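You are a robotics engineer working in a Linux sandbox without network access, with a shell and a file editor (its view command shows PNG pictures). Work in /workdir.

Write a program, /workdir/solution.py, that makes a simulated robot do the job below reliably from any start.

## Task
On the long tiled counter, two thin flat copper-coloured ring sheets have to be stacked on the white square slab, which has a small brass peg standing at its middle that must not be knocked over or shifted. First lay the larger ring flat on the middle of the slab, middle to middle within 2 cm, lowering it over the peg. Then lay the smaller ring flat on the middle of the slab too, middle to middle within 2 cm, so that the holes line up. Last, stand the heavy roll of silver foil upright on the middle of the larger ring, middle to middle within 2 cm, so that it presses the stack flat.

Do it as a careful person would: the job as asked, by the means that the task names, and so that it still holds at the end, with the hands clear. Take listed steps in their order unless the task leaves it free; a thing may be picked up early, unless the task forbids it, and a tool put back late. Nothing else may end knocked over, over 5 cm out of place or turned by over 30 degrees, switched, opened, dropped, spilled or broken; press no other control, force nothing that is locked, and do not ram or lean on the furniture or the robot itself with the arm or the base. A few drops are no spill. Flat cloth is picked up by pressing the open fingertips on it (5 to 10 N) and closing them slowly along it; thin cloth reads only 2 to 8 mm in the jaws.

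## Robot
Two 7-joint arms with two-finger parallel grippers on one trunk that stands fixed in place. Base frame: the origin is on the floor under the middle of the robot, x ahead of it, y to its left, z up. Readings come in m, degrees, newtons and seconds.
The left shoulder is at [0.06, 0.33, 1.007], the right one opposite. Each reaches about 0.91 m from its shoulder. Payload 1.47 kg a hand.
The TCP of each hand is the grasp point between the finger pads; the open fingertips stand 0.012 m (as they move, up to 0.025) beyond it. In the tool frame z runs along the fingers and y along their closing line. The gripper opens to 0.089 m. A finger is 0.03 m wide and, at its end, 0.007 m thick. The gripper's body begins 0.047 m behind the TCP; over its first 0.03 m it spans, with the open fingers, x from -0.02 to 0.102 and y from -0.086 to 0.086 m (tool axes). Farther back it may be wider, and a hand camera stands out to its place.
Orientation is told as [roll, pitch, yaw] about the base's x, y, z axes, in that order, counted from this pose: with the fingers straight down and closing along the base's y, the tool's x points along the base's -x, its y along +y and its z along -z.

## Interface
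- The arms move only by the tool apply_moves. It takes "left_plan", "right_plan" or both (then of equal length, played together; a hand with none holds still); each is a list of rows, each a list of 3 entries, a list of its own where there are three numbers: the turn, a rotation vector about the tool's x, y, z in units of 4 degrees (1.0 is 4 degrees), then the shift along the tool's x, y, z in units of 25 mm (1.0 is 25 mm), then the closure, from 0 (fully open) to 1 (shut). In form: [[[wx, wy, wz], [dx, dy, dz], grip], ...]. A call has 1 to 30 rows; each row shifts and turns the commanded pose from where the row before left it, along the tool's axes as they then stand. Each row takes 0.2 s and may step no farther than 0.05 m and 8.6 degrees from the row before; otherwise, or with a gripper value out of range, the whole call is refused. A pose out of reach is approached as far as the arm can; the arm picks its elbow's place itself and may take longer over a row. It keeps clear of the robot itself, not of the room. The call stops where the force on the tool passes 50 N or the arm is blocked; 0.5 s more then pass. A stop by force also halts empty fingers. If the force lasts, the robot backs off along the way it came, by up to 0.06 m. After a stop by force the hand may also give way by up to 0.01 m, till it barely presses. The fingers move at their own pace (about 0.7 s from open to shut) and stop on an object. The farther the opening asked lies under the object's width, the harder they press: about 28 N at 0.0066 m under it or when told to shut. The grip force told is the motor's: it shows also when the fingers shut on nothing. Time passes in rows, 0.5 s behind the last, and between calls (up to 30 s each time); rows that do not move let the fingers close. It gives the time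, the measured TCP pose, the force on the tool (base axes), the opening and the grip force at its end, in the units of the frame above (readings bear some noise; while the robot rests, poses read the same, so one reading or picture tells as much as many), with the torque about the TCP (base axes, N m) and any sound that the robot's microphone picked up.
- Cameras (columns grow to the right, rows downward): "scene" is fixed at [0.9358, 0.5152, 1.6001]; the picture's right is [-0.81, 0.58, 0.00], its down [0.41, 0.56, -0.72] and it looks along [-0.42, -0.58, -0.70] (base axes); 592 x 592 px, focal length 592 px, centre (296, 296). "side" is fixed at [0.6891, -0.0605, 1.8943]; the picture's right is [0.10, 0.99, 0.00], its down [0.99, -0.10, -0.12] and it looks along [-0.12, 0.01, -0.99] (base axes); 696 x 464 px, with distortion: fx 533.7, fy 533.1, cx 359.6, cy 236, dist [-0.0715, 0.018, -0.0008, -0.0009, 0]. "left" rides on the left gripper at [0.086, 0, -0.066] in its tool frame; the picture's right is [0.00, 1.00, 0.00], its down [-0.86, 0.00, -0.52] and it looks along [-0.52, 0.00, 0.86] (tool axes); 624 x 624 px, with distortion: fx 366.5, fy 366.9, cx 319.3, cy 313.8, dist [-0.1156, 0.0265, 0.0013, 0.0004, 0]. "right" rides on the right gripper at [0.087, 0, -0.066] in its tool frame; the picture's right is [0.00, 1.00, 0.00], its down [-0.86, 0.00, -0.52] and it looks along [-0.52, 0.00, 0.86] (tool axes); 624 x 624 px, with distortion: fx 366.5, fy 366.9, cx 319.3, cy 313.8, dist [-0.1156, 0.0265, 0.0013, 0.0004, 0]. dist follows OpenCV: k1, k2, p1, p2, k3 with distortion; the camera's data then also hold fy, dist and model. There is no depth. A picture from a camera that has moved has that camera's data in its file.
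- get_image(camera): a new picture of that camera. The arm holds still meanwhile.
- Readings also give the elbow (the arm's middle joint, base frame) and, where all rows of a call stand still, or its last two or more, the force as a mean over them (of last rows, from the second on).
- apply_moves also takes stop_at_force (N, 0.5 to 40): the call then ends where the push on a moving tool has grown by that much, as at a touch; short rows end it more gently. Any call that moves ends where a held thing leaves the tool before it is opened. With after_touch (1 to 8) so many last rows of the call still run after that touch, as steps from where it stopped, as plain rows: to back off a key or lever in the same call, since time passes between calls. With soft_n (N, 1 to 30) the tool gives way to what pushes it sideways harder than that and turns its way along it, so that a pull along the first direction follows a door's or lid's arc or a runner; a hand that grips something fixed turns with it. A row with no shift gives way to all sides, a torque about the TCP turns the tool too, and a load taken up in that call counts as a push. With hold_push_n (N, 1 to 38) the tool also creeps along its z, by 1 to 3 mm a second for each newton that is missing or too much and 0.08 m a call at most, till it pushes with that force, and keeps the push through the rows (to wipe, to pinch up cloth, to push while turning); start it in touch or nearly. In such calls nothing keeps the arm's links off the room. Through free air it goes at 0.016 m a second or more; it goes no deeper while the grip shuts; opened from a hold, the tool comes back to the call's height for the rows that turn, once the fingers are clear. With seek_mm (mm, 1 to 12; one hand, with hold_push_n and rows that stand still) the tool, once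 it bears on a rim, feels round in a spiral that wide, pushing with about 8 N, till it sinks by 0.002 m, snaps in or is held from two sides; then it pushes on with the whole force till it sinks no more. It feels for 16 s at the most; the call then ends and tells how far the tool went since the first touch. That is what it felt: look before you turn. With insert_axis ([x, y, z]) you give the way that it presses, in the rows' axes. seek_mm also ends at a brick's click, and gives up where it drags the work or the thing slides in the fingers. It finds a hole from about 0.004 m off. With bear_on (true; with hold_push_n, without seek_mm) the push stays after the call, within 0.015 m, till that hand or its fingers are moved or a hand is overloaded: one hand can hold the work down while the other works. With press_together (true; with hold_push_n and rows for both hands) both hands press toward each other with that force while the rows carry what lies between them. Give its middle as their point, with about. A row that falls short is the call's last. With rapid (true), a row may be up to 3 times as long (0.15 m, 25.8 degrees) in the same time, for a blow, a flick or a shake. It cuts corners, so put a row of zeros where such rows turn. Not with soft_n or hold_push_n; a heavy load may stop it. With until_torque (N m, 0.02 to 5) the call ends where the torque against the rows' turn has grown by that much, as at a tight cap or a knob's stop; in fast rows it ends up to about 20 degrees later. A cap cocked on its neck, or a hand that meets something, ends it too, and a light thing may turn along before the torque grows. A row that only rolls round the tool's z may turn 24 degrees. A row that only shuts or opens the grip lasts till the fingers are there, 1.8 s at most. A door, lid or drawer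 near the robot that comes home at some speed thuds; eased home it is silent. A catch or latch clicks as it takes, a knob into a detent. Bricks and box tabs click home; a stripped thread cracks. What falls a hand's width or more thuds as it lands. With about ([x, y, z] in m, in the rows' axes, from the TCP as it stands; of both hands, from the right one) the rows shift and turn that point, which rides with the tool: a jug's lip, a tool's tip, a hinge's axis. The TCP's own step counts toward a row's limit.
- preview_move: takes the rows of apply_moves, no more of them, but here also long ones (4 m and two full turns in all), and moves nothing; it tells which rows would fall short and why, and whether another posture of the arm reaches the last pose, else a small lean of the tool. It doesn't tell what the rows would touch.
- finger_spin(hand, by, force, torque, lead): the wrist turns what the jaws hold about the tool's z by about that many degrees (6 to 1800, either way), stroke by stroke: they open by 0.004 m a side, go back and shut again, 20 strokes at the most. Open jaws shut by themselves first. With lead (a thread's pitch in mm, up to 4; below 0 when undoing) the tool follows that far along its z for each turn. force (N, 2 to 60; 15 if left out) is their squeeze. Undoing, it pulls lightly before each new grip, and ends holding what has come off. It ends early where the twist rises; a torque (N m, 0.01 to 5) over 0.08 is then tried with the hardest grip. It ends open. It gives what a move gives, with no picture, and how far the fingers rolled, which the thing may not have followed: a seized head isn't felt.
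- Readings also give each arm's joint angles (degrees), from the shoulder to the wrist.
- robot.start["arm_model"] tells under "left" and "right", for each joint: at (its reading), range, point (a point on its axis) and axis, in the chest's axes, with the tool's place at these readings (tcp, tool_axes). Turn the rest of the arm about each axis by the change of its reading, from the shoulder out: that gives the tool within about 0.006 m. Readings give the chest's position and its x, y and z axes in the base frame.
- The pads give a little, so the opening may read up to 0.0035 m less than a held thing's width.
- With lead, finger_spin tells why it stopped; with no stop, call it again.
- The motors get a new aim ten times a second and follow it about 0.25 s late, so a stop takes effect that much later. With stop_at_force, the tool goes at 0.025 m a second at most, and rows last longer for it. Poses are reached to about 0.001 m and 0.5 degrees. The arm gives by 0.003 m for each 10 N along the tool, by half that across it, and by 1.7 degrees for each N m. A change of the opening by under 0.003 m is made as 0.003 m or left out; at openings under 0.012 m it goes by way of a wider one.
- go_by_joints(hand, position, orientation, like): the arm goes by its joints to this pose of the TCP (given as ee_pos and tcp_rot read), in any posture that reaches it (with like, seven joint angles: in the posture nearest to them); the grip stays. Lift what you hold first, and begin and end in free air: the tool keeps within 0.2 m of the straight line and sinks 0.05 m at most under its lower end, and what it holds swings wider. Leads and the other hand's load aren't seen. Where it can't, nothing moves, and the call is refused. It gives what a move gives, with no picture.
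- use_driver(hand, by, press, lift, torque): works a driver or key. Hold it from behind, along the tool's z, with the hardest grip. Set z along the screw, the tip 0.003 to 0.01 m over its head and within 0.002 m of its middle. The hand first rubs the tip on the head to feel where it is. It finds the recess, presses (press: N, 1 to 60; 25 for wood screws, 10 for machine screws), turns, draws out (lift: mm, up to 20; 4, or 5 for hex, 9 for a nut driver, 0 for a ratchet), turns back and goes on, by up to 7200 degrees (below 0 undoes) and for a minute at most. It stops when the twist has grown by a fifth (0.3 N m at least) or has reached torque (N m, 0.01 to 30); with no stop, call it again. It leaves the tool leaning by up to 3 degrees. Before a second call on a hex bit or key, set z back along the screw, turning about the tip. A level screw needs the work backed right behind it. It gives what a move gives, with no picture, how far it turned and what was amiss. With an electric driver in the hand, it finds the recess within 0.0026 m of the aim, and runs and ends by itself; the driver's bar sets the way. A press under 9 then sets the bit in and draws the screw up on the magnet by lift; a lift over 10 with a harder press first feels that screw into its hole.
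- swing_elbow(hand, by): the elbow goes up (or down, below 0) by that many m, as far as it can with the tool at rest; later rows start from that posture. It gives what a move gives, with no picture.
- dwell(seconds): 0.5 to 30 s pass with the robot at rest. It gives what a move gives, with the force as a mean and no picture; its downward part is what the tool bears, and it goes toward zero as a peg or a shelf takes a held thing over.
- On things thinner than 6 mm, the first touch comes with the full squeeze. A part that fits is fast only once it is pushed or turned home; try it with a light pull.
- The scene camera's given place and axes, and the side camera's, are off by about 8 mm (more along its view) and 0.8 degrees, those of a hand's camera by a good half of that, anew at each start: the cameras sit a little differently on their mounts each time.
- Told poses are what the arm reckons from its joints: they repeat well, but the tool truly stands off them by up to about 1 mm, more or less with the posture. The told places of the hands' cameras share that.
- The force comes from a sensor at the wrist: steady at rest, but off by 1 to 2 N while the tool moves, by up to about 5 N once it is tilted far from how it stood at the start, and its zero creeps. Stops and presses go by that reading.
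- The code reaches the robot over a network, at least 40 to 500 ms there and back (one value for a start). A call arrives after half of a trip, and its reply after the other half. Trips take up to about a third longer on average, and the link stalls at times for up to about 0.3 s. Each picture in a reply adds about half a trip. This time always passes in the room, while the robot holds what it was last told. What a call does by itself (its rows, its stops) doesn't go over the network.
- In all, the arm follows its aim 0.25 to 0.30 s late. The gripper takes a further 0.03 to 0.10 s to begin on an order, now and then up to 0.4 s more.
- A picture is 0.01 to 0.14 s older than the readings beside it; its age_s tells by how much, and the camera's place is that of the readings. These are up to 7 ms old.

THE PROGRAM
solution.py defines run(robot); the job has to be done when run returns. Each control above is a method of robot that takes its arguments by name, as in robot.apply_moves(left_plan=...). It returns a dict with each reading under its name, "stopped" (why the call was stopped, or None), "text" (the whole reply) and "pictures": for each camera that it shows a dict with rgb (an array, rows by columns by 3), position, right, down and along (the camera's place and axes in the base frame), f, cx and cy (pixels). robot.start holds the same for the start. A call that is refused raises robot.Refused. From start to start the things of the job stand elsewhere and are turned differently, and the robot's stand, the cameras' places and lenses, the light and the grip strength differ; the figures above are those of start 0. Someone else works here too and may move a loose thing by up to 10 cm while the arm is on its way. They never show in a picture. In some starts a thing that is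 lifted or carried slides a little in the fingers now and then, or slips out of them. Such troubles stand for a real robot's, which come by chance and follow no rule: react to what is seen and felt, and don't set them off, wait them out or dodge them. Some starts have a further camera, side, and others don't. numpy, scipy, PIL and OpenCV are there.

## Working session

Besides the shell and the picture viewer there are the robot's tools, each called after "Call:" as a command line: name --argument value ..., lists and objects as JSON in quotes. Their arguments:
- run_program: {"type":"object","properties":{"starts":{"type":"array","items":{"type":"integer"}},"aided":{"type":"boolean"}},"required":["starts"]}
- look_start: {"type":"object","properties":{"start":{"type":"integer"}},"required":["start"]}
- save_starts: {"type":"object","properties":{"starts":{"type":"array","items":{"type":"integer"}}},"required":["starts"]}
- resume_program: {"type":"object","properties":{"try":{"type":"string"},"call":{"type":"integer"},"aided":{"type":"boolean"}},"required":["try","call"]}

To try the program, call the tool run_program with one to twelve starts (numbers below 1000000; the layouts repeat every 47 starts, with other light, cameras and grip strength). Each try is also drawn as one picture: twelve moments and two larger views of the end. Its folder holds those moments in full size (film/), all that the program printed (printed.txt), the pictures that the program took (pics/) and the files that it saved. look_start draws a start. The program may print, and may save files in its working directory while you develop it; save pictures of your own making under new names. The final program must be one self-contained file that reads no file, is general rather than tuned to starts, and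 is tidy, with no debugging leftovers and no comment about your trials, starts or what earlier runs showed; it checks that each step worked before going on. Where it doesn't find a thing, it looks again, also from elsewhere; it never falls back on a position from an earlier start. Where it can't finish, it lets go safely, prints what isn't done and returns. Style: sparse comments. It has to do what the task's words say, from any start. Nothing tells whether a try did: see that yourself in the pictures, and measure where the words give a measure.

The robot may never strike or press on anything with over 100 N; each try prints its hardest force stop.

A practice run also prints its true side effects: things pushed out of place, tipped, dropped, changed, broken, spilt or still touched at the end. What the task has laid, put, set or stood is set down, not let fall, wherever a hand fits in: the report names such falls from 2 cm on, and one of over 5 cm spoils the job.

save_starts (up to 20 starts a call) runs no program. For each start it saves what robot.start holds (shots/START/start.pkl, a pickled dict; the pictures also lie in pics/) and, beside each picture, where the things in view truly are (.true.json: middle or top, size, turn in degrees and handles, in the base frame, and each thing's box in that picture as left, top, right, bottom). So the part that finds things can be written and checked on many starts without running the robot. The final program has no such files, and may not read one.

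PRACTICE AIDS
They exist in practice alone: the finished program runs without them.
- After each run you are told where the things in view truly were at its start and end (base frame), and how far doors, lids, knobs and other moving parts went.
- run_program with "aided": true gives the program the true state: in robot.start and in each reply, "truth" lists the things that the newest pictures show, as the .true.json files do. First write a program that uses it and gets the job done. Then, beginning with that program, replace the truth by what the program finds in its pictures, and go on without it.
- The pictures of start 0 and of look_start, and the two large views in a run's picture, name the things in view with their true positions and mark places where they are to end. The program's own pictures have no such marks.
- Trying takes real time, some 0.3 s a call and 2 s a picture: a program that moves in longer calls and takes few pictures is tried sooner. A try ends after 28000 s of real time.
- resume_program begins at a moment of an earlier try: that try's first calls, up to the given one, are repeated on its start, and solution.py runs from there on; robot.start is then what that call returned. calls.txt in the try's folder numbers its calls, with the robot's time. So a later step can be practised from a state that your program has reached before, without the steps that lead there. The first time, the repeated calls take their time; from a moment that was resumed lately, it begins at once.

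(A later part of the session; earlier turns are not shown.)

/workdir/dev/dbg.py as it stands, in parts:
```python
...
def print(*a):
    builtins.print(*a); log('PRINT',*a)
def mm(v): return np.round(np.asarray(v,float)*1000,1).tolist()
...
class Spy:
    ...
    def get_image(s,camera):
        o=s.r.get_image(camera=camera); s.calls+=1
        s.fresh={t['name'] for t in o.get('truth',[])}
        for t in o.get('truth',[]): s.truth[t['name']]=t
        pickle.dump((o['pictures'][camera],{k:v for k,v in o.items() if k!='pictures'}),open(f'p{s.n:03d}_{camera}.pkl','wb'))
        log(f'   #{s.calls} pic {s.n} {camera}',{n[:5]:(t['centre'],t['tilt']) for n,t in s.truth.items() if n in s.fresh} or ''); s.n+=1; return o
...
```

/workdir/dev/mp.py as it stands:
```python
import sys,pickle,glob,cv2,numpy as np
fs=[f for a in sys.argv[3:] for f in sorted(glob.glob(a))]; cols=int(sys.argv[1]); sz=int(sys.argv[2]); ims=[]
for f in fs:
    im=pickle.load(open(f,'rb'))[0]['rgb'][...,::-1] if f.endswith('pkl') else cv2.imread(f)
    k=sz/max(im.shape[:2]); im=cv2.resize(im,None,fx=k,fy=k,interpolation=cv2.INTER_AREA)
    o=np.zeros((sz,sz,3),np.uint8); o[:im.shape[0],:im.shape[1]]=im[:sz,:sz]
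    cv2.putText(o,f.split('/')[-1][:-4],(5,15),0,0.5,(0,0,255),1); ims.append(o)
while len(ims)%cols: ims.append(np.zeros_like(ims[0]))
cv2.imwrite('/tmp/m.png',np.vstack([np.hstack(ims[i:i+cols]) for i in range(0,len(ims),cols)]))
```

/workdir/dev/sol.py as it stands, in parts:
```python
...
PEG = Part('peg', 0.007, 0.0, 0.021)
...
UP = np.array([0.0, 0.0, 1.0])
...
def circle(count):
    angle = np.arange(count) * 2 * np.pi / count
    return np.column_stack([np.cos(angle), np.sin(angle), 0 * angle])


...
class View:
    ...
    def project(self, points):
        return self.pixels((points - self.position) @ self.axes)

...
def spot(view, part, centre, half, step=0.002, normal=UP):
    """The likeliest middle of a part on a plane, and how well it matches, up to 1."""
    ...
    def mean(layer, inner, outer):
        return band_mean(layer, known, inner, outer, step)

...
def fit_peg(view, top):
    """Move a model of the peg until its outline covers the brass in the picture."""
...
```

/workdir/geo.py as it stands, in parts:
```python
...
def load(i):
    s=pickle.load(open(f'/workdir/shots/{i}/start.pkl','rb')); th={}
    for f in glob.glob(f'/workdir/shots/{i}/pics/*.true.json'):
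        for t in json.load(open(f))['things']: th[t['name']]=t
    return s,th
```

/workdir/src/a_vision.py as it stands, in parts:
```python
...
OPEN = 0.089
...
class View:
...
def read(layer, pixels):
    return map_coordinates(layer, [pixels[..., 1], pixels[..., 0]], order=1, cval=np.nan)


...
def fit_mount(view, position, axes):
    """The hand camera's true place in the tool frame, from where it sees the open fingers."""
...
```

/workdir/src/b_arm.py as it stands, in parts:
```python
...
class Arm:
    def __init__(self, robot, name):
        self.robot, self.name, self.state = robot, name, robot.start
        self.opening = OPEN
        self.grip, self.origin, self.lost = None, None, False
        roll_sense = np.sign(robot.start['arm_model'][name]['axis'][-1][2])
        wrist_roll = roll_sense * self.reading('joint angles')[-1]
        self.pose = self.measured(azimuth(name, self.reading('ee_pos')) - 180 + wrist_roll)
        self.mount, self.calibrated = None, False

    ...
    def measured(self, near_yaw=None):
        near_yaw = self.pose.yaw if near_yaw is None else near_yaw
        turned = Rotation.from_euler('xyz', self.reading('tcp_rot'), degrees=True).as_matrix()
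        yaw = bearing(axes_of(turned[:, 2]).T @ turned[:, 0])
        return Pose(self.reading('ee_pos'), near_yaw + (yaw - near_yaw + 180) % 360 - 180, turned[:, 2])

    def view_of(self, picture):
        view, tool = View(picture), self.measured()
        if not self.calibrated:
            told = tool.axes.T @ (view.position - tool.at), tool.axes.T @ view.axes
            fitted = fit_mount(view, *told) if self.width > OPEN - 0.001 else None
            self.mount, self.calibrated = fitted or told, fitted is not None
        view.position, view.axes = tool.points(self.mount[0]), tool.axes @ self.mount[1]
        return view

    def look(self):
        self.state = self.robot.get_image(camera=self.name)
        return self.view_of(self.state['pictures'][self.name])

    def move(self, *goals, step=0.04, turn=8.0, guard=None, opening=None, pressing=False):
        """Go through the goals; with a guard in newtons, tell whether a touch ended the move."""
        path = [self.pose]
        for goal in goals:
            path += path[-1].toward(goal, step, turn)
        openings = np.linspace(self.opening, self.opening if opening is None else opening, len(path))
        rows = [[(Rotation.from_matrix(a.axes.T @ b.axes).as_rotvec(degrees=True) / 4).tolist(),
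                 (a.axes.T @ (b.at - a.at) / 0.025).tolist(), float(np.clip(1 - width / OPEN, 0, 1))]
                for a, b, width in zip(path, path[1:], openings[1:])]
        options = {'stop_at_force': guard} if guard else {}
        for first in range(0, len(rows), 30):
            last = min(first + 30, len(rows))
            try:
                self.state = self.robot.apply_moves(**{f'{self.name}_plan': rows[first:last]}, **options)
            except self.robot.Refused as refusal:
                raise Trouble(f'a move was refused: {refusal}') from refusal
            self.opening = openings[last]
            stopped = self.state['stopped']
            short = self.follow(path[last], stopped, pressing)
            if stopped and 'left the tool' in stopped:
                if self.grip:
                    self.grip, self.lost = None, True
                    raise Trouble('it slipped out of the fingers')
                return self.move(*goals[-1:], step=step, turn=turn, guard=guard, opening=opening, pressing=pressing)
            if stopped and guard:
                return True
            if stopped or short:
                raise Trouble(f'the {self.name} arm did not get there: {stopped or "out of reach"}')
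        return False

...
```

```bash
cd /workdir && cat src/d_job.py dev/dbg.py dev/build.sh
```

```text
# ---------------------------------------------------------------- the job

SURE = {LARGE: 0.75, SMALL: 0.75, ROLL: 0.6, PEG: 0.5}
LIKELY = {LARGE: 0.45, SMALL: 0.5, ROLL: 0.35, PEG: 0.3}
WHOLE_COUNTER = (np.array([0.7, 0, 0]), (0.4, 0.8))


class Job:
    def __init__(self, robot):
        self.robot = robot
        self.arms = {name: Arm(robot, name) for name in SHOULDERS}
        self.fixed = {name: np.zeros(3) for name in robot.start['pictures'] if name not in SHOULDERS}
        self.bench = Bench()
        self.parked = set()

    # ------------------------------------------------------------ finding

    def fixed_view(self, name):
        view = View(self.robot.get_image(camera=name)['pictures'][name])
        view.position += self.fixed[name]
        return view

    def find_counter(self, views):
        """The rings' known sizes tell how far away the counter is."""
        middle, half = WHOLE_COUNTER
        heights = []
        for view in views:
            for part in (LARGE, SMALL):
                finds = [spot(view, part, at_height(middle, z), half, 0.004) for z in np.arange(0.7, 1.06, 0.05)]
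                top, score = max(finds, key=lambda find: find[1])
                place = score > SURE[part] and fit_part(view, part, Place(top, UP))
                if place:
                    heights.append(place.top[2] - part.height)
        if heights:
            self.bench.counter = float(np.median(heights))

    def sight(self, view, part, least, area=WHOLE_COUNTER):
        bench = self.bench
        level = bench.slab + PEG.height / 2 if part is PEG else bench.counter + part.height
        top, score = spot(view, part, at_height(area[0], level), area[1])
        return at_height(top, level + PEG.height / 2 * (part is PEG)) if score > least[part] else None

    def note(self, views, parts, least):
        """Take each part's place from the first view that shows it; tell which ones were not seen."""
        missing = []
        for part in parts:
            top = next((top for view in views if (top := self.sight(view, part, least)) is not None), None)
            if top is None:
                missing.append(part)
            else:
                self.bench.places[part] = Place(top, UP)
        return missing

    def sweep(self):
        """Views from the hands, high over the counter."""
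        for hand, y in (('left', 0.45), ('left', 0.1), ('right', -0.1), ('right', -0.45)):
            at = np.array([0.56, y, 1.2])
            toward = azimuth(hand, at)
            yield self.visit(hand, Pose(at, toward - 180, leaning(toward, 35))).look()

    def search(self, parts):
        """Look for things again: with the hands out of the fixed cameras' way, then from the hands."""
        self.park(*SHOULDERS)
        views = [self.fixed_view(name) for name in self.fixed]
        missing = self.note(views, parts, SURE)
        for view in self.sweep() if missing else []:
            views.insert(0, view)
            missing = self.note([view], missing, SURE)
            if not missing:
                break
        missing = self.note(views, missing, LIKELY)
        if missing:
            raise Trouble('cannot find the ' + ', '.join(part.name for part in missing))

    def survey(self):
        bench, pictures = self.bench, self.robot.start['pictures']
        near = [arm.view_of(pictures[name]) for name, arm in self.arms.items() if name in pictures]
        far = {name: View(pictures[name]) for name in self.fixed}
        self.find_counter(near + list(far.values()))
        if bench.counter is None:
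            near = list(self.sweep())
            self.find_counter(near)
        if bench.counter is None:
            raise Trouble('cannot find the rings')
        missing = self.note(near, PARTS + (PEG,), SURE)
        for name, view in far.items():
            seen = [(place.top, self.sight(view, part, SURE)) for part, place in bench.places.items()]
            errors = [true - top for true, top in seen if top is not None and norm(true - top) < 0.07]
            if errors:
                self.fixed[name] = np.median(errors, axis=0)
                view.position += self.fixed[name]
        missing = self.note(list(far.values()), missing, SURE)
        if missing:
            self.search(missing)
        for view in near + list(far.values()):
            bench.note_bare(view)
        self.examine_slab(near + list(far.values()))

    def measure_peg(self, view):
        top = self.sight(view, PEG, LIKELY, (self.bench.peg, (0.14, 0.14)))
        top = None if top is None else fit_peg(view, top)
        if top is not None:
            self.bench.places[PEG] = Place(top, UP)
        return top is not None

    def examine_slab(self, views):
        bench = self.bench
        for spin in (180, 110, 250):
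            hand = min(SHOULDERS, key=lambda hand: norm(flat(bench.peg - SHOULDERS[hand])))
            view = self.look_at(hand, bench.peg, azimuth(hand, bench.peg) - spin)
            if self.measure_peg(view):
                bench.turn = slab_turn(views + [view], at_height(bench.peg, bench.slab))
                return
            self.search([PEG])
        raise Trouble('cannot make out the peg')

    def measure(self, view, part, half=0.14):
        """The place of a part that lies near where it was last seen."""
        bench, known = self.bench, self.bench.places[part]
        top, score = spot(view, part, known.top, (half, half), normal=known.normal)
        place = fit_part(view, part, Place(top, known.normal), 5) if score > LIKELY[part] / 2 else None
        if place is None or (tilt_of(place.normal) > 5 and self.may_lean(part, place)):
            return place
        place = fit_part(view, part, Place(place.top, UP))
        if place and part is ROLL:
            level = bench.support(place.top) + part.height
            if abs(level - place.top[2]) < 0.005 or bench.off_slab(place.top) > part.outer:
                place = fit_part(view, part, Place(slide_to(view, place.top, level), UP), 2)
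        return place

    def may_lean(self, part, place):
        over_edge = 0 < self.bench.off_slab(place.top) < part.outer
        return over_edge or norm(flat(place.top - self.bench.peg)) < part.outer + LARGE.outer

    def watch_others(self, view, busy):
        """Someone may have moved a thing that the hand has to get past."""
        for part in PARTS:
            if part is not busy and part not in self.bench.stack:
                known = self.bench.places[part].top
                top = self.sight(view, part, SURE, (known, (0.15, 0.15)))
                if top is not None and norm(flat(top - known)) > 0.04 * norm(view.position - top):
                    self.bench.places[part] = Place(top, UP)

    def glance(self, busy):
        near_roll = norm(flat(self.bench.places[ROLL].top - self.bench.places[busy].top)) < 0.35
        if busy is not ROLL and near_roll:
            for name in list(self.fixed)[:1]:
                self.watch_others(self.fixed_view(name), busy)

    def examine(self, hand, part, yaw):
        bench = self.bench
        view = self.look_at(hand, bench.places[part].top, yaw)
        if self.lies_stacked(view, part):
            return
        place = self.measure(view, part)
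        if place is None:
            self.search([part])
            raise Trouble('it was not where it had been')
        if part is not ROLL and bench.off_slab(place.top) > part.outer and abs(place.top[2] - part.height - bench.counter) < 0.03:
            bench.set_counter(place.top[2] - part.height)
        bench.places[part] = place
        self.watch_others(view, part)

    def lies_stacked(self, view, part):
        """If the part lies flat round the peg, count it as stacked."""
        bench = self.bench
        top = at_height(bench.peg, bench.stack_top + part.height)
        if part is SMALL:
            cover, beyond = (view.sample(view.warm, top + circle(36) * radius) > 0.2 for radius in (0.019, 0.06))
            peg = fit_peg(view, bench.peg)
            good = cover.mean() > 0.9 and beyond.mean() < 0.1 and peg is not None and norm(peg - bench.peg) < 0.004
        else:
            guess, score = spot(view, part, top, (0.045, 0.045))
            place = score > LIKELY[part] and fit_part(view, part, Place(guess, UP))
            good = place and norm(flat(place.top - top)) < 0.012 and abs(place.top[2] - top[2]) < 0.005
            top = at_height(place.top, top[2]) if good else top
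        if good:
            bench.places[part] = Place(top, UP)
            bench.stack.append(part)
        return bool(good)

    # ------------------------------------------------------------ getting about

    def rise(self, arm, first=0.0):
        """Back out along the fingers, then go up clear of everything."""
        if first:
            arm.move(arm.pose.back(first), step=0.006)
        if self.bench.counter is not None and arm.pose.at[2] < self.bench.counter + 0.115:
            below = at_height(arm.pose.points(np.array([0.02, 0, 0.02])), self.bench.counter)
            arm.move(self.bench.lookout(arm.name, below, arm.pose.yaw) or arm.pose.shifted(UP * 0.1), step=0.02)

    def park(self, *hands):
        for hand in hands:
            if hand not in self.parked:
                arm, at = self.arms[hand], np.array([0.36, 1.5 * SHOULDERS[hand][1], 1.17])
                self.rise(arm)
                toward = azimuth(hand, at)
                arm.move(Pose(at, np.clip(arm.pose.yaw, toward - 300, toward - 60), UP), opening=OPEN)
                self.parked.add(hand)

    def visit(self, hand, pose, opening=None):
        if pose is None:
            raise Trouble('it is out of reach')
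        arm = self.arms[hand]
        self.park(*(other for other in SHOULDERS if other != hand))
        self.parked.discard(hand)
        self.rise(arm)
        arm.move(pose, opening=opening)
        return arm

    def look_at(self, hand, point, yaw):
        return self.visit(hand, self.bench.lookout(hand, point, yaw), OPEN).look()

    # ------------------------------------------------------------ handling

    def close_in(self, step, part, opening, lift):
        """Stop just short of the step's pose, look once more and correct the aim."""
        bench, before = self.bench, self.bench.places[part]
        arm = self.visit(step.hand, bench.lookout(step.hand, before.top, step.pose.yaw), opening)
        if arm.move(step.pose.shifted(lift), step=0.005, guard=8):
            raise Trouble('something is in the way')
        view = arm.look()
        place = self.measure(view, part, 0.03) or self.measure(view, part)
        if place is None:
            raise Trouble('it is no longer there')
        bench.places[part] = place
        if norm(flat(place.top - before.top)) > 0.005:
            raise Trouble('it has been moved')
        pose = step.pose.shifted(place.top - before.top)
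        arm.settle_on(pose.shifted(lift * 0.999))
        return arm, pose

    def take(self, step):
        grip, part = step.grip, step.grip.part
        arm, pose = self.close_in(step, part, grip.opening, step.pose.up * STANDOFF[part])
        self.glance(part)
        if part is ROLL:
            if arm.move(pose, step=0.004, guard=6):
                raise Trouble('the finger missed the core')
            arm.set_fingers(0.03, rows=6)
        elif arm.move(pose.back(-0.003), step=0.002, guard=3):
            if (arm.pose.at - pose.at) @ pose.up > 0.005:
                raise Trouble('the fingers came down on something')
            arm.move(arm.pose.back(-0.001), pressing=True)
        arm.set_fingers(0)
        least, most = HELD_WIDTH[part]
        if not least < arm.width < most:
            arm.set_fingers(grip.opening)
            raise Trouble('the fingers did not get hold of it')
        deeper = 0 if part is ROLL else tip_length(arm.width) - tip_length(grip.opening)
        arm.grip = grip._replace(opening=arm.width, top=grip.top + UP * deeper)
        arm.origin = pose
        arm.settle_on(self.bench.low(pose, arm.grip))
        self.check_hold(arm)
        return arm

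    def check_hold(self, arm):
        least, most = HELD_WIDTH[arm.grip.part]
        if not least < arm.width < most:
            arm.grip, arm.lost = None, True
            raise Trouble('it slipped out of the fingers')

    def measure_held(self, arm, view):
        grip, tool = arm.grip, arm.measured()
        self.check_hold(arm)
        guess = Place(tool.points(grip.top), tool.axes @ grip.normal)
        top, _ = spot(view, grip.part, guess.top, (0.025, 0.025), normal=guess.normal)
        place = fit_part(view, grip.part, guess, 5) or fit_part(view, grip.part, guess._replace(top=top), 5, 0.008)
        if place and np.degrees(norm(place.normal - tool.up)) < 4:
            place = fit_part(view, grip.part, Place(place.top, tool.up))
        if place is None:
            raise Trouble('cannot see how it lies in the fingers')
        arm.grip = grip._replace(top=(place.top - tool.at) @ tool.axes, normal=place.normal @ tool.axes)

    def carry(self, arm, route, *then):
        if not route:
            raise Trouble('there is no clear way')
        start = self.bench.low(arm.pose, arm.grip)
        arm.move(*([start] if norm(start.at - arm.pose.at) > 0.003 else []), *route, *then, step=0.02, turn=6)
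        self.check_hold(arm)

    def lower(self, arm, floor):
        """Go down to a touch; tell whether it came where the floor is."""
        rest = lowest_at(arm.pose, arm.grip, floor)
        heavy = arm.grip.part is ROLL
        touched = arm.move(rest.shifted(-UP * 0.012), step=0.003 if heavy else 0.002, guard=7 if heavy else 3)
        return touched and arm.pose.at[2] < rest.at[2] + 0.006

    def release(self, arm):
        part, lean, arm.grip = arm.grip.part, tilt_of(arm.pose.up), None
        arm.opening = arm.width - 0.003
        if part is ROLL:
            arm.set_fingers(roll_opening(lean), rows=4 + int(lean / 2))
        else:
            arm.set_fingers(arm.width + 0.009)
        self.rise(arm, STANDOFF[part])

    def stack(self, step):
        bench, arm, part = self.bench, self.take(step), step.grip.part
        looked = False
        for _ in range(6):
            plan = bench.delivery(arm.name, arm.grip, arm.pose)
            if plan is None:
                raise Trouble('there is no way to the peg')
            (_, _, beside, over), route = plan
            if looked and norm(beside.at - arm.pose.at) < 0.015 and abs(beside.yaw - arm.pose.yaw) < 6:
                arm.move(beside, step=0.012)
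                arm.settle_on(over)
                if self.lower(arm, bench.stack_top):
                    bench.places[part] = Place(at_height(bench.peg, bench.stack_top + part.height), UP)
                    self.release(arm)
                    self.examine(arm.name, part, arm.pose.yaw)
                    return
                print(f'{part.name}: it did not go down over the peg')
                arm.move(over, beside, step=0.008)
            else:
                self.carry(arm, route, beside)
            view = arm.look()
            self.measure_held(arm, view)
            if not self.measure_peg(view):
                raise Trouble('cannot see the peg')
            looked = True
        raise Trouble('it does not go over the peg')

    def put_down(self, arm, pose):
        bench, grip = self.bench, arm.grip
        self.carry(arm, bench.route(arm.name, grip, bench.low(arm.pose, grip), bench.low(pose, grip)))
        top = arm.pose.points(grip.top)
        floor = bench.support(top)
        if not self.lower(arm, floor):
            raise Trouble('it did not come to rest')
        bench.places[grip.part] = Place(at_height(top, floor + grip.part.height), UP)
        self.release(arm)

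    def drag(self, step, part):
        bench = self.bench
        arm, pose = self.close_in(step, part, step.opening, UP * 0.014)
        before = bench.places[ROLL]
        self.glance(part)
        if bench.places[ROLL] is not before:
            raise Trouble('the roll has been moved')
        if not arm.move(pose.shifted(-UP * 0.004), step=0.002, guard=2.5):
            raise Trouble('the fingertip found no counter')
        arm.shift(UP * 0.0008, pressing=True)
        start, way = arm.pose.at, flat(step.end.at - pose.at)
        arm.shift(way, step=0.005, guard=12)
        bench.places[part] = Place(bench.places[part].top + flat(arm.pose.at - start), UP)
        arm.shift(UP * 0.014 - unit(way) * 0.002, step=0.007)

    def recover(self, part):
        """Leave nothing in the fingers and get the hand clear."""
        for arm in self.arms.values():
            try:
                if arm.grip:
                    self.put_down(arm, arm.origin)
            except Trouble:
                if arm.grip:
                    self.lower(arm, self.bench.counter)
                    self.release(arm)
            if arm.pose.at[2] < self.bench.counter + 0.115:
                below = arm.pose.points(np.array([0, 0, 0.02]))
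                if arm.lost:
                    self.bench.places[part] = Place(at_height(below, self.bench.support(below) + part.height), UP)
                self.rise(arm, STANDOFF[part])
            arm.lost = False

    def advance(self, part):
        """Look at the part, then do the next step with it."""
        bench, top = self.bench, self.bench.places[part].top
        step = bench.next_step(part)
        hand = step.hand if step else min(SHOULDERS, key=lambda hand: norm(top - SHOULDERS[hand]))
        self.examine(hand, part, step.pose.yaw if step else azimuth(hand, top) - 180)
        if part in bench.stack:
            return
        step = bench.next_step(part)
        if step is None:
            raise Trouble('no hand can get at it')
        if step.hand != hand and norm(bench.places[part].top - top) > 0.003:
            return
        if isinstance(step, Drag):
            self.drag(step, part)
        elif isinstance(step, Relay):
            self.put_down(self.take(step), step.end)
        else:
            self.stack(step)

    def work(self):
        self.survey()
        for part in PARTS:
            for _ in range(16):
                try:
                    self.advance(part)
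                except Trouble as trouble:
                    print(f'{part.name}: {trouble}')
                    self.recover(part)
                if part in self.bench.stack:
                    break
            else:
                return


def run(robot):
    job = Job(robot)
    for action in (job.work, lambda: job.park(*SHOULDERS)):
        try:
            action()
        except Trouble as trouble:
            print(f'Stopped: {trouble}')
    left = [part.name for part in PARTS if part not in job.bench.stack]
    print('Not stacked: ' + ', '.join(left) if left else 'Both rings and the roll are stacked over the peg.')


# ---- development wrapper
import builtins, pickle, traceback, time as _time
def log(*a):
    with open('log.txt','a') as f: builtins.print(*a,file=f)
def print(*a):
    builtins.print(*a); log('PRINT',*a)
def mm(v): return np.round(np.asarray(v,float)*1000,1).tolist()
TN={LARGE:'large bath ring',SMALL:'small bath ring',ROLL:'foil roll',PEG:'brass weight'}
class Spy:
    def __init__(s,r): s.r=r; s.start=r.start; s.Refused=r.Refused; s.n=0; s.calls=0; s.truth={t['name']:t for t in r.start.get('truth',[])}; s.fresh=set(s.truth)
    def apply_moves(s,**k):
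        o=s.r.apply_moves(**k); s.calls+=1; h='left' if 'left_plan' in k else 'right'
        log(f"   #{s.calls} t{o['time']:.1f} {h[0]} n{len(k[h+'_plan'])} g{k.get('stop_at_force','')} p{mm(o[h+'_ee_pos'])} r{o[h+'_tcp_rot']} F{o[h+'_ft_force']} T{o[h+'_ft_torque']} w{o[h+'_gripper_width']} {o[h+'_gripper_force']}",(o['stopped'] or '')[:60]); return o
    def get_image(s,camera):
        o=s.r.get_image(camera=camera); s.calls+=1
        s.fresh={t['name'] for t in o.get('truth',[])}
        for t in o.get('truth',[]): s.truth[t['name']]=t
        pickle.dump((o['pictures'][camera],{k:v for k,v in o.items() if k!='pictures'}),open(f'p{s.n:03d}_{camera}.pkl','wb'))
        log(f'   #{s.calls} pic {s.n} {camera}',{n[:5]:(t['centre'],t['tilt']) for n,t in s.truth.items() if n in s.fresh} or ''); s.n+=1; return o
def _err(job,part,top):
    t=job.robot.truth.get(TN[part])
    return '' if t is None else f'err {mm(top-np.array(t["centre"])-UP*part.height/2)}'
def _wrap(cls,name,after):
    f=getattr(cls,name)
    def g(self,*a,**k):
        t=_time.process_time(); r=f(self,*a,**k); after(self,a,r,_time.process_time()-t); return r
    setattr(cls,name,g)
_wrap(Job,'measure',lambda j,a,r,t:log('measure',a[1].name,r and (mm(r.top),round(tilt_of(r.normal),1),_err(j,a[1],r.top))))
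_wrap(Job,'measure_peg',lambda j,a,r,t:log('peg',r,mm(j.bench.peg),_err(j,PEG,j.bench.peg)))
_wrap(Job,'measure_held',lambda j,a,r,t:log('held',mm(a[0].grip.top),np.round(a[0].grip.normal,2),_err(j,a[0].grip.part,a[0].measured().points(a[0].grip.top))))
_wrap(Job,'lies_stacked',lambda j,a,r,t:r and log('STACKED',a[1].name,mm(j.bench.places[a[1]].top-j.bench.peg)))
_wrap(Job,'survey',lambda j,a,r,t:log('survey',j.bench.counter,j.bench.turn,{p.name:(mm(q.top),_err(j,p,q.top)) for p,q in j.bench.places.items()},{k:mm(v) for k,v in j.fixed.items()},[a.calibrated for a in j.arms.values()],f'{t:.1f}s'))
_wrap(Job,'lower',lambda j,a,r,t:log('lower',r,mm(a[0].pose.points(loaded_points(a[0].grip))[:,2].min()-a[1]),'lean',round(tilt_of(a[0].pose.up))))
_wrap(Bench,'next_step',lambda b,a,r,t:log('STEP',a[0].name,r and (type(r).__name__,r.hand,mm(r.pose.at),round(r.pose.yaw),round(tilt_of(r.pose.up)),mm(r.end.at) if hasattr(r,'end') else ''),f'{t:.1f}s'))
_run=run
def run(robot):
    try: _run(Spy(robot))
    except Exception: log(traceback.format_exc()); raise
#!/bin/sh
cd /workdir; cat src/a_vision.py src/b_arm.py src/c_plan.py > dev/sol.py
[ -f src/d_job.py ] && cat src/d_job.py >> dev/sol.py
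cp dev/sol.py solution.py
for x in "$@"; do cat dev/$x >> solution.py; done
```

```bash
cd /workdir && ls runs | tail -5; d=$(ls -d runs/* | tail -1); ls -R $d | head -30; cat $d/*/log.txt $d/log.txt 2>/dev/null; python3 -c "
import pickle,glob
for f in glob.glob('$d/**/p000*.pkl',recursive=True):
    a,b=pickle.load(open(f,'rb')); print(b.keys()); print(b['text']); print({k:v for k,v in a.items() if k!='rgb'})
"
```

```text
012_start27
013_start22
013_start31
013_start4
014_start22
runs/014_start22:
calls.txt
film
film.png
log.txt
p000_left.pkl
pics
printed.txt
solution.py

runs/014_start22/film:
00_0s.png
01_0s.png
02_6s.png
03_6s.png
04_6s.png
05_6s.png
06_11s.png
07_11s.png
08_11s.png
09_11s.png
10_11s.png
11_11s.png

runs/014_start22/pics:
000_left.json
000_left.png
000_right.json
000_right.png
000_scene.json
   #1 t5.6 r n12 g p[359.2, -495.0, 1170.0] r[-0.1, 0.2, -88.7] F[-0.4, 0.0, 0.0] T[-0.02, -0.04, 0.0] w0.0888 0.1 
   #2 t10.5 l n20 g p[606.1, 62.9, 1012.9] r[-0.1, -0.3, 154.1] F[0.5, -0.4, 0.0] T[0.06, 0.09, -0.01] w0.0888 0.0 
   #3 pic 0 left {'large': ([0.681, 0.227, 0.891], 0), 'ointm': ([0.62, 0.05, 0.896], 0), 'small': ([0.467, -0.129, 0.891], 0), 'foil ': ([0.506, -0.281, 0.922], 0), 'brass': ([0.62, 0.05, 0.912], 0), 'woode': ([0.905, 0.05, 0.912], 0)}
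Traceback (most recent call last):
  File "solution.py", line 1210, in run
    try: _run(Spy(robot))
         ~~~~^^^^^^^^^^^^
  File "solution.py", line 1167, in run
    action()
    ~~~~~~^^
  File "solution.py", line 1149, in work
    self.survey()
    ~~~~~~~~~~~^^
  File "solution.py", line 1199, in g
    t=_time.process_time(); r=f(self,*a,**k); after(self,a,r,_time.process_time()-t); return r
                              ~^^^^^^^^^^^^^
  File "solution.py", line 858, in survey
    self.examine_slab(near + list(far.values()))
    ~~~~~~~~~~~~~~~~~^^^^^^^^^^^^^^^^^^^^^^^^^^^
  File "solution.py", line 871, in examine_slab
    view = self.look_at(hand, bench.peg, azimuth(hand, bench.peg) - spin)
  File "solution.py", line 973, in look_at
    return self.visit(hand, self.bench.lookout(hand, point, yaw), OPEN).look()
           ~~~~~~~~~~~~~~~~~~~~~~~~~~~~~~~~~~~~~~~~~~~~~~~~~~~~~~~~~~~~~~~~~^^
  File "solution.py", line 397, in look
    return self.view_of(self.state['pictures'][self.name])
           ~~~~~~~~~~~~^^^^^^^^^^^^^^^^^^^^^^^^^^^^^^^^^^^
  File "solution.py", line 387, in view_of
    view, tool = View(picture), self.measured()
                                ~~~~~~~~~~~~~^^
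  File "solution.py", line 382, in measured
    turned = Rotation.from_euler('xyz', self.reading('tcp_rot'), degrees=True).as_matrix()
                                        ~~~~~~~~~~~~^^^^^^^^^^^
  File "solution.py", line 374, in reading
    return np.array(self.state[f'{self.name}_{key}'], float)
                    ~~~~~~~~~~^^^^^^^^^^^^^^^^^^^^^^
KeyError: 'left_tcp_rot'

dict_keys(['stopped', 'text', 'taken', 'truth'])
taken
{'position': array([0.6837, 0.0255, 1.079 ]), 'right': array([-0.4383, -0.8988, -0.0022]), 'down': array([-0.7677,  0.3731,  0.521 ]), 'along': array([-0.4675,  0.2301, -0.8535]), 'f': 366.5, 'cx': 319.3, 'cy': 313.8, 'fy': 366.9, 'dist': array([-0.1156,  0.0265,  0.0013,  0.0004,  0.    ]), 'model': 'radial', 'age_s': 0.024}
```

```bash
cd /workdir && python3 - <<'E'
p='src/b_arm.py'; s=open(p).read()
old=s[s.index("    def view_of(self, picture):"):s.index("    def move(self")]
new='''    def view_of(self, picture):
        """The picture with its camera's place corrected by the mounting error, once that is known."""
        view, tool = View(picture), self.measured()
        if self.mount_error is None and self.width > OPEN - 0.001:
            position, axes = (view.position - tool.at) @ tool.axes, tool.axes.T @ view.axes
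            fitted = fit_mount(view, position, axes)
            self.mount_error = fitted and ((fitted[0] - position) @ axes, axes.T @ fitted[1])
        if self.mount_error:
            view.position, view.axes = view.position + view.axes @ self.mount_error[0], view.axes @ self.mount_error[1]
        return view

    def look(self):
        return self.view_of(self.robot.get_image(camera=self.name)['pictures'][self.name])

'''
s=s.replace(old,new).replace("self.mount, self.calibrated = None, False","self.mount_error = None")
open(p,'w').write(s)
p='dev/dbg.py'; s=open(p).read()
s=s.replace("[a.calibrated for a in j.arms.values()]","[a.mount_error and mm(a.mount_error[0]) for a in j.arms.values()]")
open(p,'w').write(s)
E
sh dev/build.sh dbg.py
```

```text
(no output)
```

Call:
run_program --starts '[22]' --aided true

```text
start 22: the program ran to its end; ended at 39 s after 16 calls; force stops 0; side effects: none; picture: runs/015_start22/film.png
truly, at the start (base frame, m): large bath ring middle [0.681, 0.227, 0.891], turned -74.0 degrees; ointment slab middle [0.62, 0.05, 0.896], turned -90.0 degrees; small bath ring middle [0.467, -0.129, 0.891], turned -107.0 degrees; foil roll middle [0.506, -0.281, 0.922], turned -165.0 degrees; brass weight middle [0.62, 0.05, 0.912], turned 180.0 degrees
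truly, at the end (base frame, m): large bath ring middle [0.681, 0.227, 0.891], turned -74.0 degrees; ointment slab middle [0.62, 0.05, 0.896], turned -90.0 degrees; small bath ring middle [0.467, -0.129, 0.891], turned -107.0 degrees; foil roll middle [0.506, -0.281, 0.922], turned -165.0 degrees; brass weight middle [0.62, 0.05, 0.912], turned 180.0 degrees
Stopped: cannot make out the peg
Not stacked: large ring, small ring, foil roll
```

```bash
cd /workdir && cat runs/015_start22/log.txt; python3 dev/mp.py 3 620 'runs/015_start22/p*.pkl'
```

```text
   #1 t5.6 r n12 g p[359.7, -495.3, 1169.4] r[-0.1, 0.2, -88.9] F[-0.8, 0.2, -0.2] T[-0.04, -0.1, 0.0] w0.0888 0.1 
   #2 t10.5 l n20 g p[606.0, 63.5, 1013.5] r[0.3, -0.1, 154.1] F[0.5, -0.1, -0.2] T[0.01, 0.07, -0.02] w0.0888 0.0 
   #3 pic 0 left {'large': ([0.681, 0.227, 0.891], 0), 'ointm': ([0.62, 0.05, 0.896], 0), 'small': ([0.467, -0.129, 0.891], 0), 'foil ': ([0.506, -0.281, 0.922], 0), 'brass': ([0.62, 0.05, 0.912], 0), 'woode': ([0.905, 0.05, 0.912], 0)}
peg False [624.0, 54.0, 920.5] err [4.0, 4.0, -2.0]
   #4 t14.8 l n14 g p[359.9, 494.6, 1169.6] r[0.0, 0.1, 154.0] F[0.2, -0.4, -0.3] T[0.05, 0.04, 0.0] w0.0888 0.0 
   #5 pic 1 scene {'large': ([0.681, 0.227, 0.891], 0), 'ointm': ([0.62, 0.05, 0.896], 0), 'small': ([0.467, -0.129, 0.891], 0), 'foil ': ([0.506, -0.281, 0.922], 0), 'brass': ([0.62, 0.05, 0.912], 0)}
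   #6 pic 2 side {'large': ([0.681, 0.227, 0.891], 0), 'ointm': ([0.62, 0.05, 0.896], 0), 'small': ([0.467, -0.129, 0.891], 0), 'foil ': ([0.506, -0.281, 0.922], 0), 'brass': ([0.62, 0.05, 0.912], 0)}
   #7 t20.5 l n14 g p[610.5, 40.4, 1013.9] r[-0.1, 0.0, -135.9] F[0.1, -0.2, -0.3] T[0.03, 0.03, 0.0] w0.0888 0.0 
   #8 pic 3 left {'large': ([0.681, 0.227, 0.891], 0), 'ointm': ([0.62, 0.05, 0.896], 0), 'small': ([0.467, -0.129, 0.891], 0), 'foil ': ([0.506, -0.281, 0.922], 0), 'brass': ([0.62, 0.05, 0.912], 0), 'woode': ([0.905, 0.05, 0.912], 0)}
peg False [624.0, 54.0, 920.5] err [4.0, 4.0, -2.0]
   #9 t25.6 l n14 g p[359.8, 493.9, 1168.1] r[-0.2, -0.1, -136.0] F[0.2, -0.1, -0.1] T[0.0, 0.04, -0.02] w0.0888 0.1 
   #10 pic 4 scene {'large': ([0.681, 0.227, 0.891], 0), 'ointm': ([0.62, 0.05, 0.896], 0), 'small': ([0.467, -0.129, 0.891], 0), 'foil ': ([0.506, -0.281, 0.922], 0), 'brass': ([0.62, 0.05, 0.912], 0)}
   #11 pic 5 side {'large': ([0.681, 0.227, 0.891], 0), 'ointm': ([0.62, 0.05, 0.896], 0), 'small': ([0.467, -0.129, 0.891], 0), 'foil ': ([0.506, -0.281, 0.922], 0), 'brass': ([0.62, 0.05, 0.912], 0)}
   #12 t32.2 l n18 g p[625.7, 74.8, 1014.3] r[0.2, 0.3, 84.0] F[0.1, -0.3, 0.0] T[0.02, 0.02, 0.0] w0.0888 0.0 
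   #13 pic 6 left {'large': ([0.681, 0.227, 0.891], 0), 'ointm': ([0.62, 0.05, 0.896], 0), 'small': ([0.467, -0.129, 0.891], 0), 'foil ': ([0.506, -0.281, 0.922], 0), 'brass': ([0.62, 0.05, 0.912], 0), 'woode': ([0.905, 0.05, 0.912], 0)}
peg False [624.0, 54.0, 920.5] err [4.0, 4.0, -2.0]
   #14 t37.2 l n14 g p[361.1, 494.6, 1169.4] r[0.1, 0.1, 88.6] F[0.1, -0.2, 0.1] T[0.04, 0.01, -0.02] w0.0888 0.0 
   #15 pic 7 scene {'large': ([0.681, 0.227, 0.891], 0), 'ointm': ([0.62, 0.05, 0.896], 0), 'small': ([0.467, -0.129, 0.891], 0), 'foil ': ([0.506, -0.281, 0.922], 0), 'brass': ([0.62, 0.05, 0.912], 0)}
   #16 pic 8 side {'large': ([0.681, 0.227, 0.891], 0), 'ointm': ([0.62, 0.05, 0.896], 0), 'small': ([0.467, -0.129, 0.891], 0), 'foil ': ([0.506, -0.281, 0.922], 0), 'brass': ([0.62, 0.05, 0.912], 0)}
PRINT Stopped: cannot make out the peg
PRINT Not stacked: large ring, small ring, foil roll
```

View /tmp/m.png

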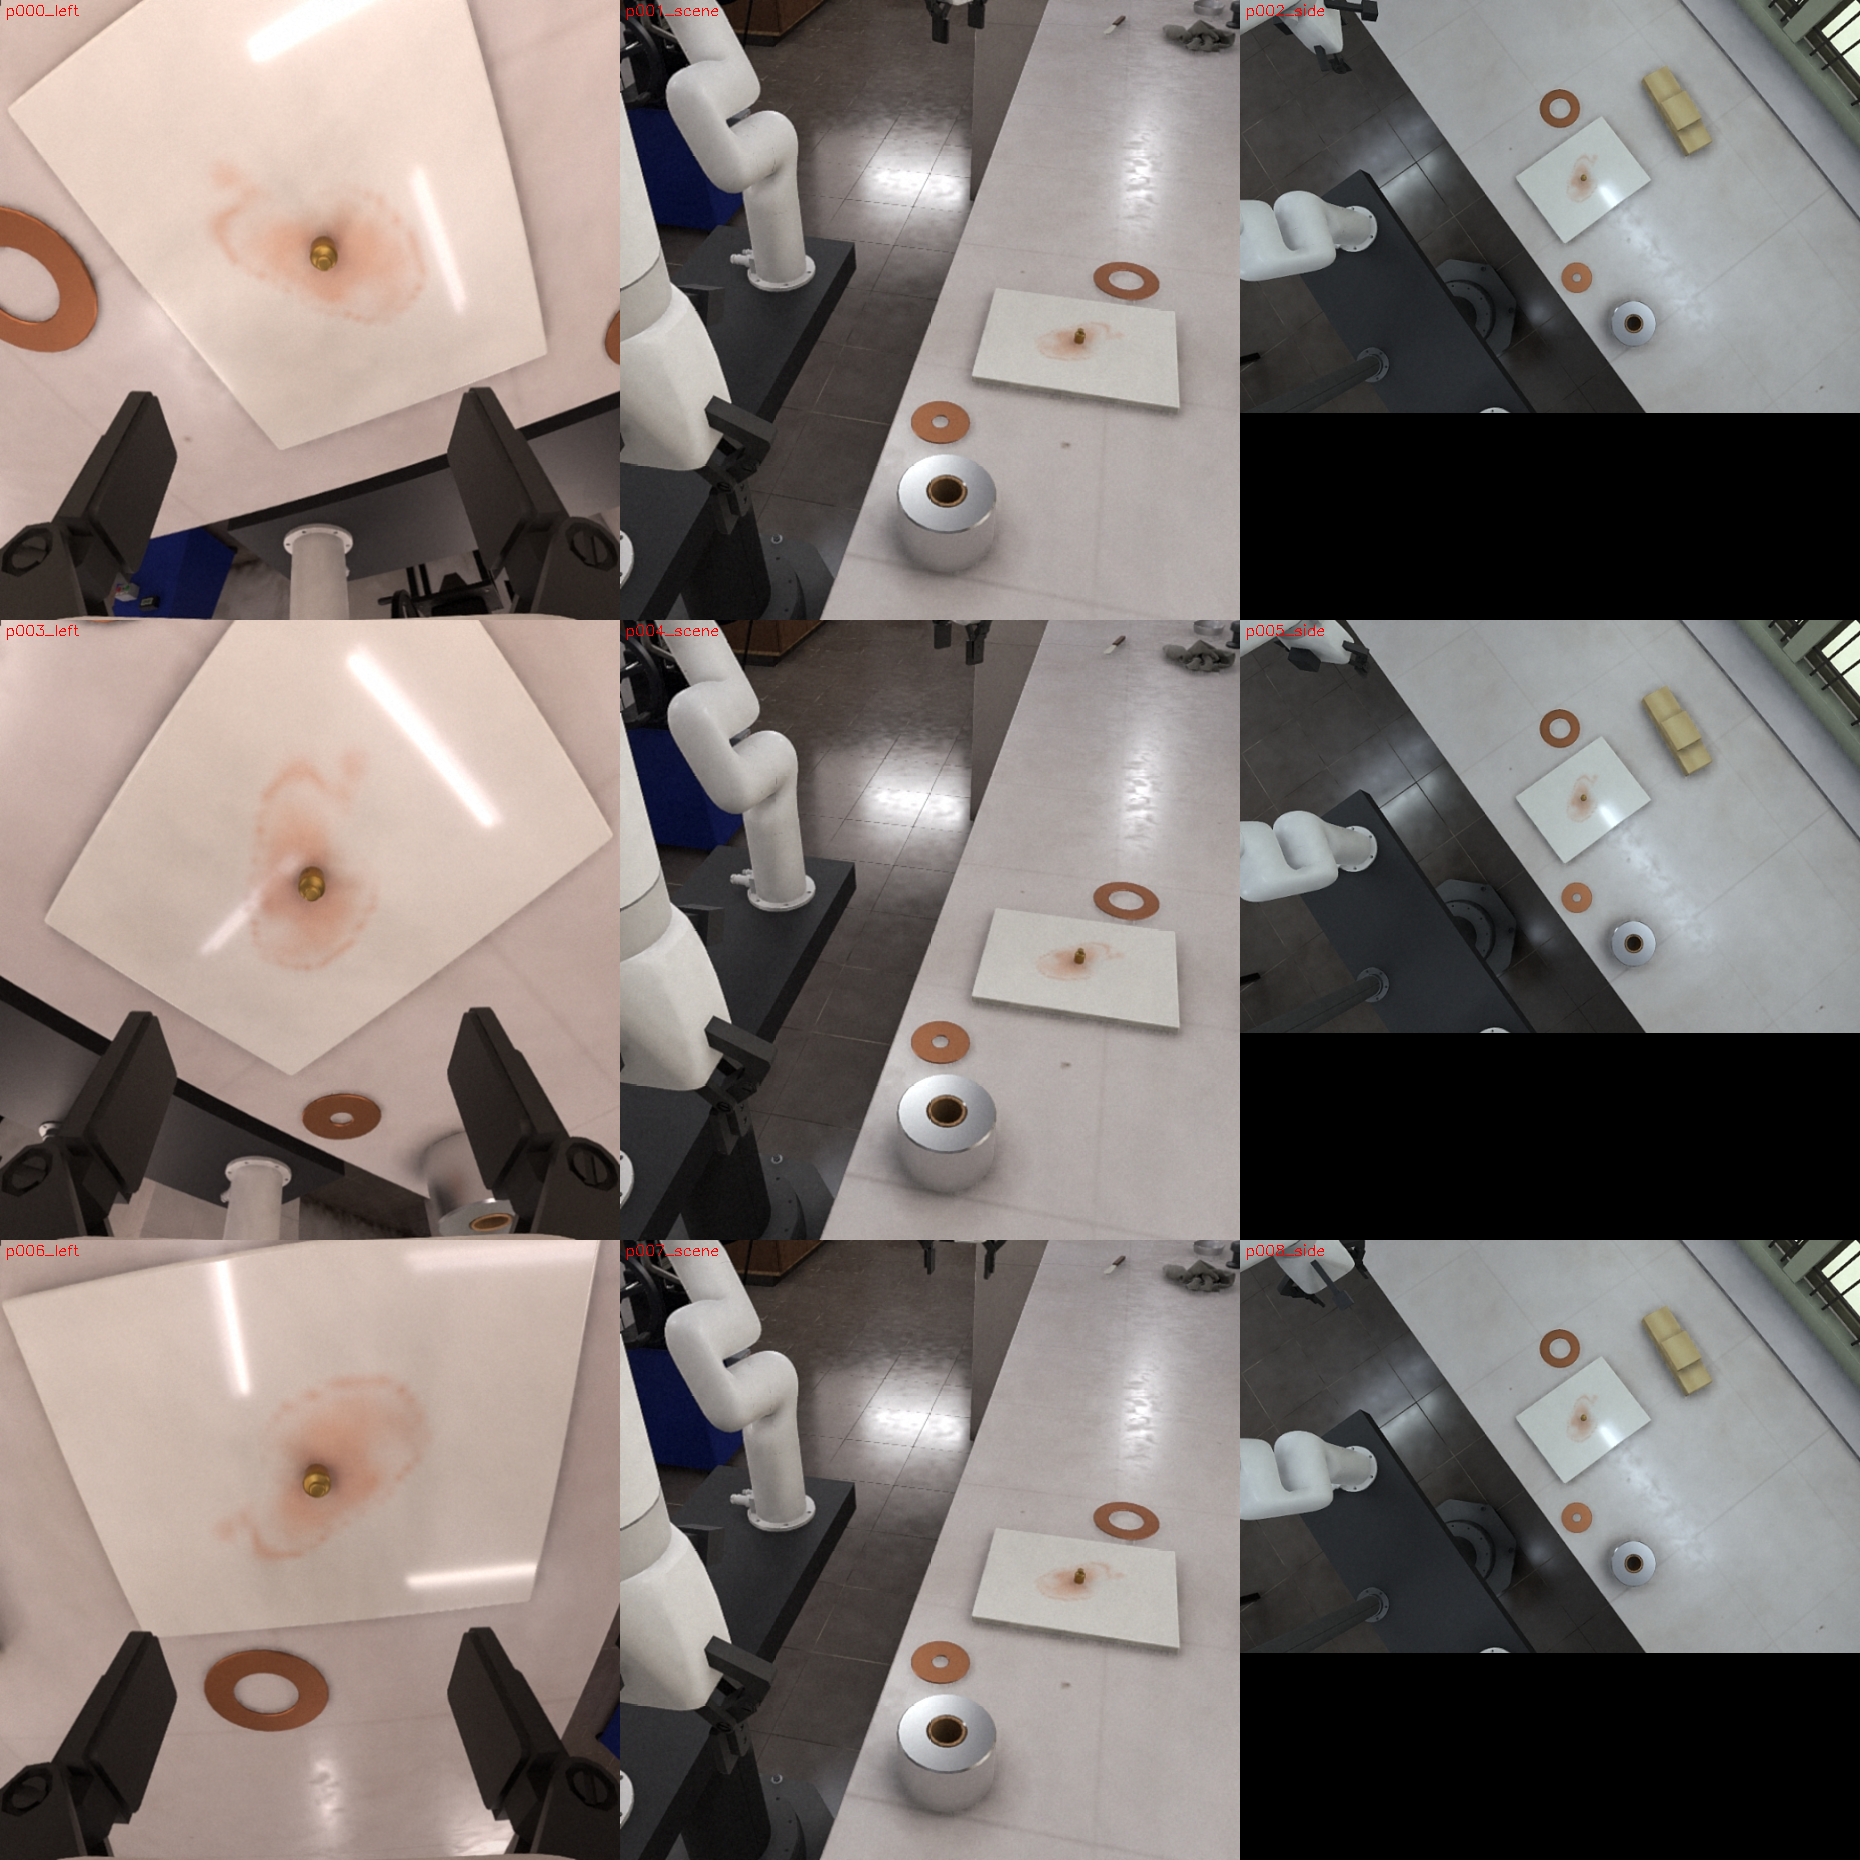

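```bash
cd /workdir && cat > /tmp/q.py <<'E'
import sys,pickle; sys.path.insert(0,'dev')
from sol import *
out=[]
for n in (0,3,6):
    pic,_=pickle.load(open(f'runs/015_start22/p{n:03d}_left.pkl','rb'))
    v=View(pic)
    top,score=spot(v,PEG,np.array([0.624,0.054,0.9025+.0105-.002]),(0.14,0.14))
    print(top,score)
    top=top+UP*0.0105
    print(fit_peg(v,top))
    rim = circle(24)
    model = np.vstack([rim * PEG.outer - UP * PEG.height, rim * PEG.outer - UP * 0.007, rim * 0.0038 - UP * 0.001])
    hull=cv2.convexHull(v.project(top + model).astype(np.float32)); area=cv2.contourArea(hull)
    c=hull.mean(axis=0)[0].astype(int)
    yellow = cv2.GaussianBlur(v.yellow, (0, 0), 0.7)
    near = np.hypot(*(np.indices(yellow.shape)[::-1] - c[:, None, None])) < 1.3 * np.sqrt(area)
    level=np.percentile(yellow[near],92)
    m=near&(yellow>0.45*level)
    print(area,level,m.sum())
    sl=np.s_[c[1]-40:c[1]+40,c[0]-40:c[0]+40]
    a=cv2.resize(np.asarray(pic['rgb'])[sl][...,::-1].copy(),None,fx=5,fy=5,interpolation=cv2.INTER_NEAREST)
    cv2.polylines(a,[((hull-(c-40)+.5)*5).astype(int)],True,(255,0,0))
    b=cv2.resize(np.dstack([np.clip(yellow*200+40,0,255)[sl].astype(np.uint8)]*3),None,fx=5,fy=5,interpolation=cv2.INTER_NEAREST)
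    d=cv2.resize(np.dstack([(m*255)[sl].astype(np.uint8)]*3),None,fx=5,fy=5,interpolation=cv2.INTER_NEAREST)
    out.append(np.hstack([a,b,d]))
cv2.imwrite('/tmp/m.png',np.vstack(out))
E
python3 /tmp/q.py
```

```text
[0.62  0.054 0.911] 0.8052412271499634
None
859.3062003355008 0.2930938 635
[0.616 0.05  0.911] 0.8824613690376282
None
834.4283306731377 0.2888727 637
[0.622 0.052 0.911] 0.7888729572296143
None
857.011904072715 0.29532436 615
```

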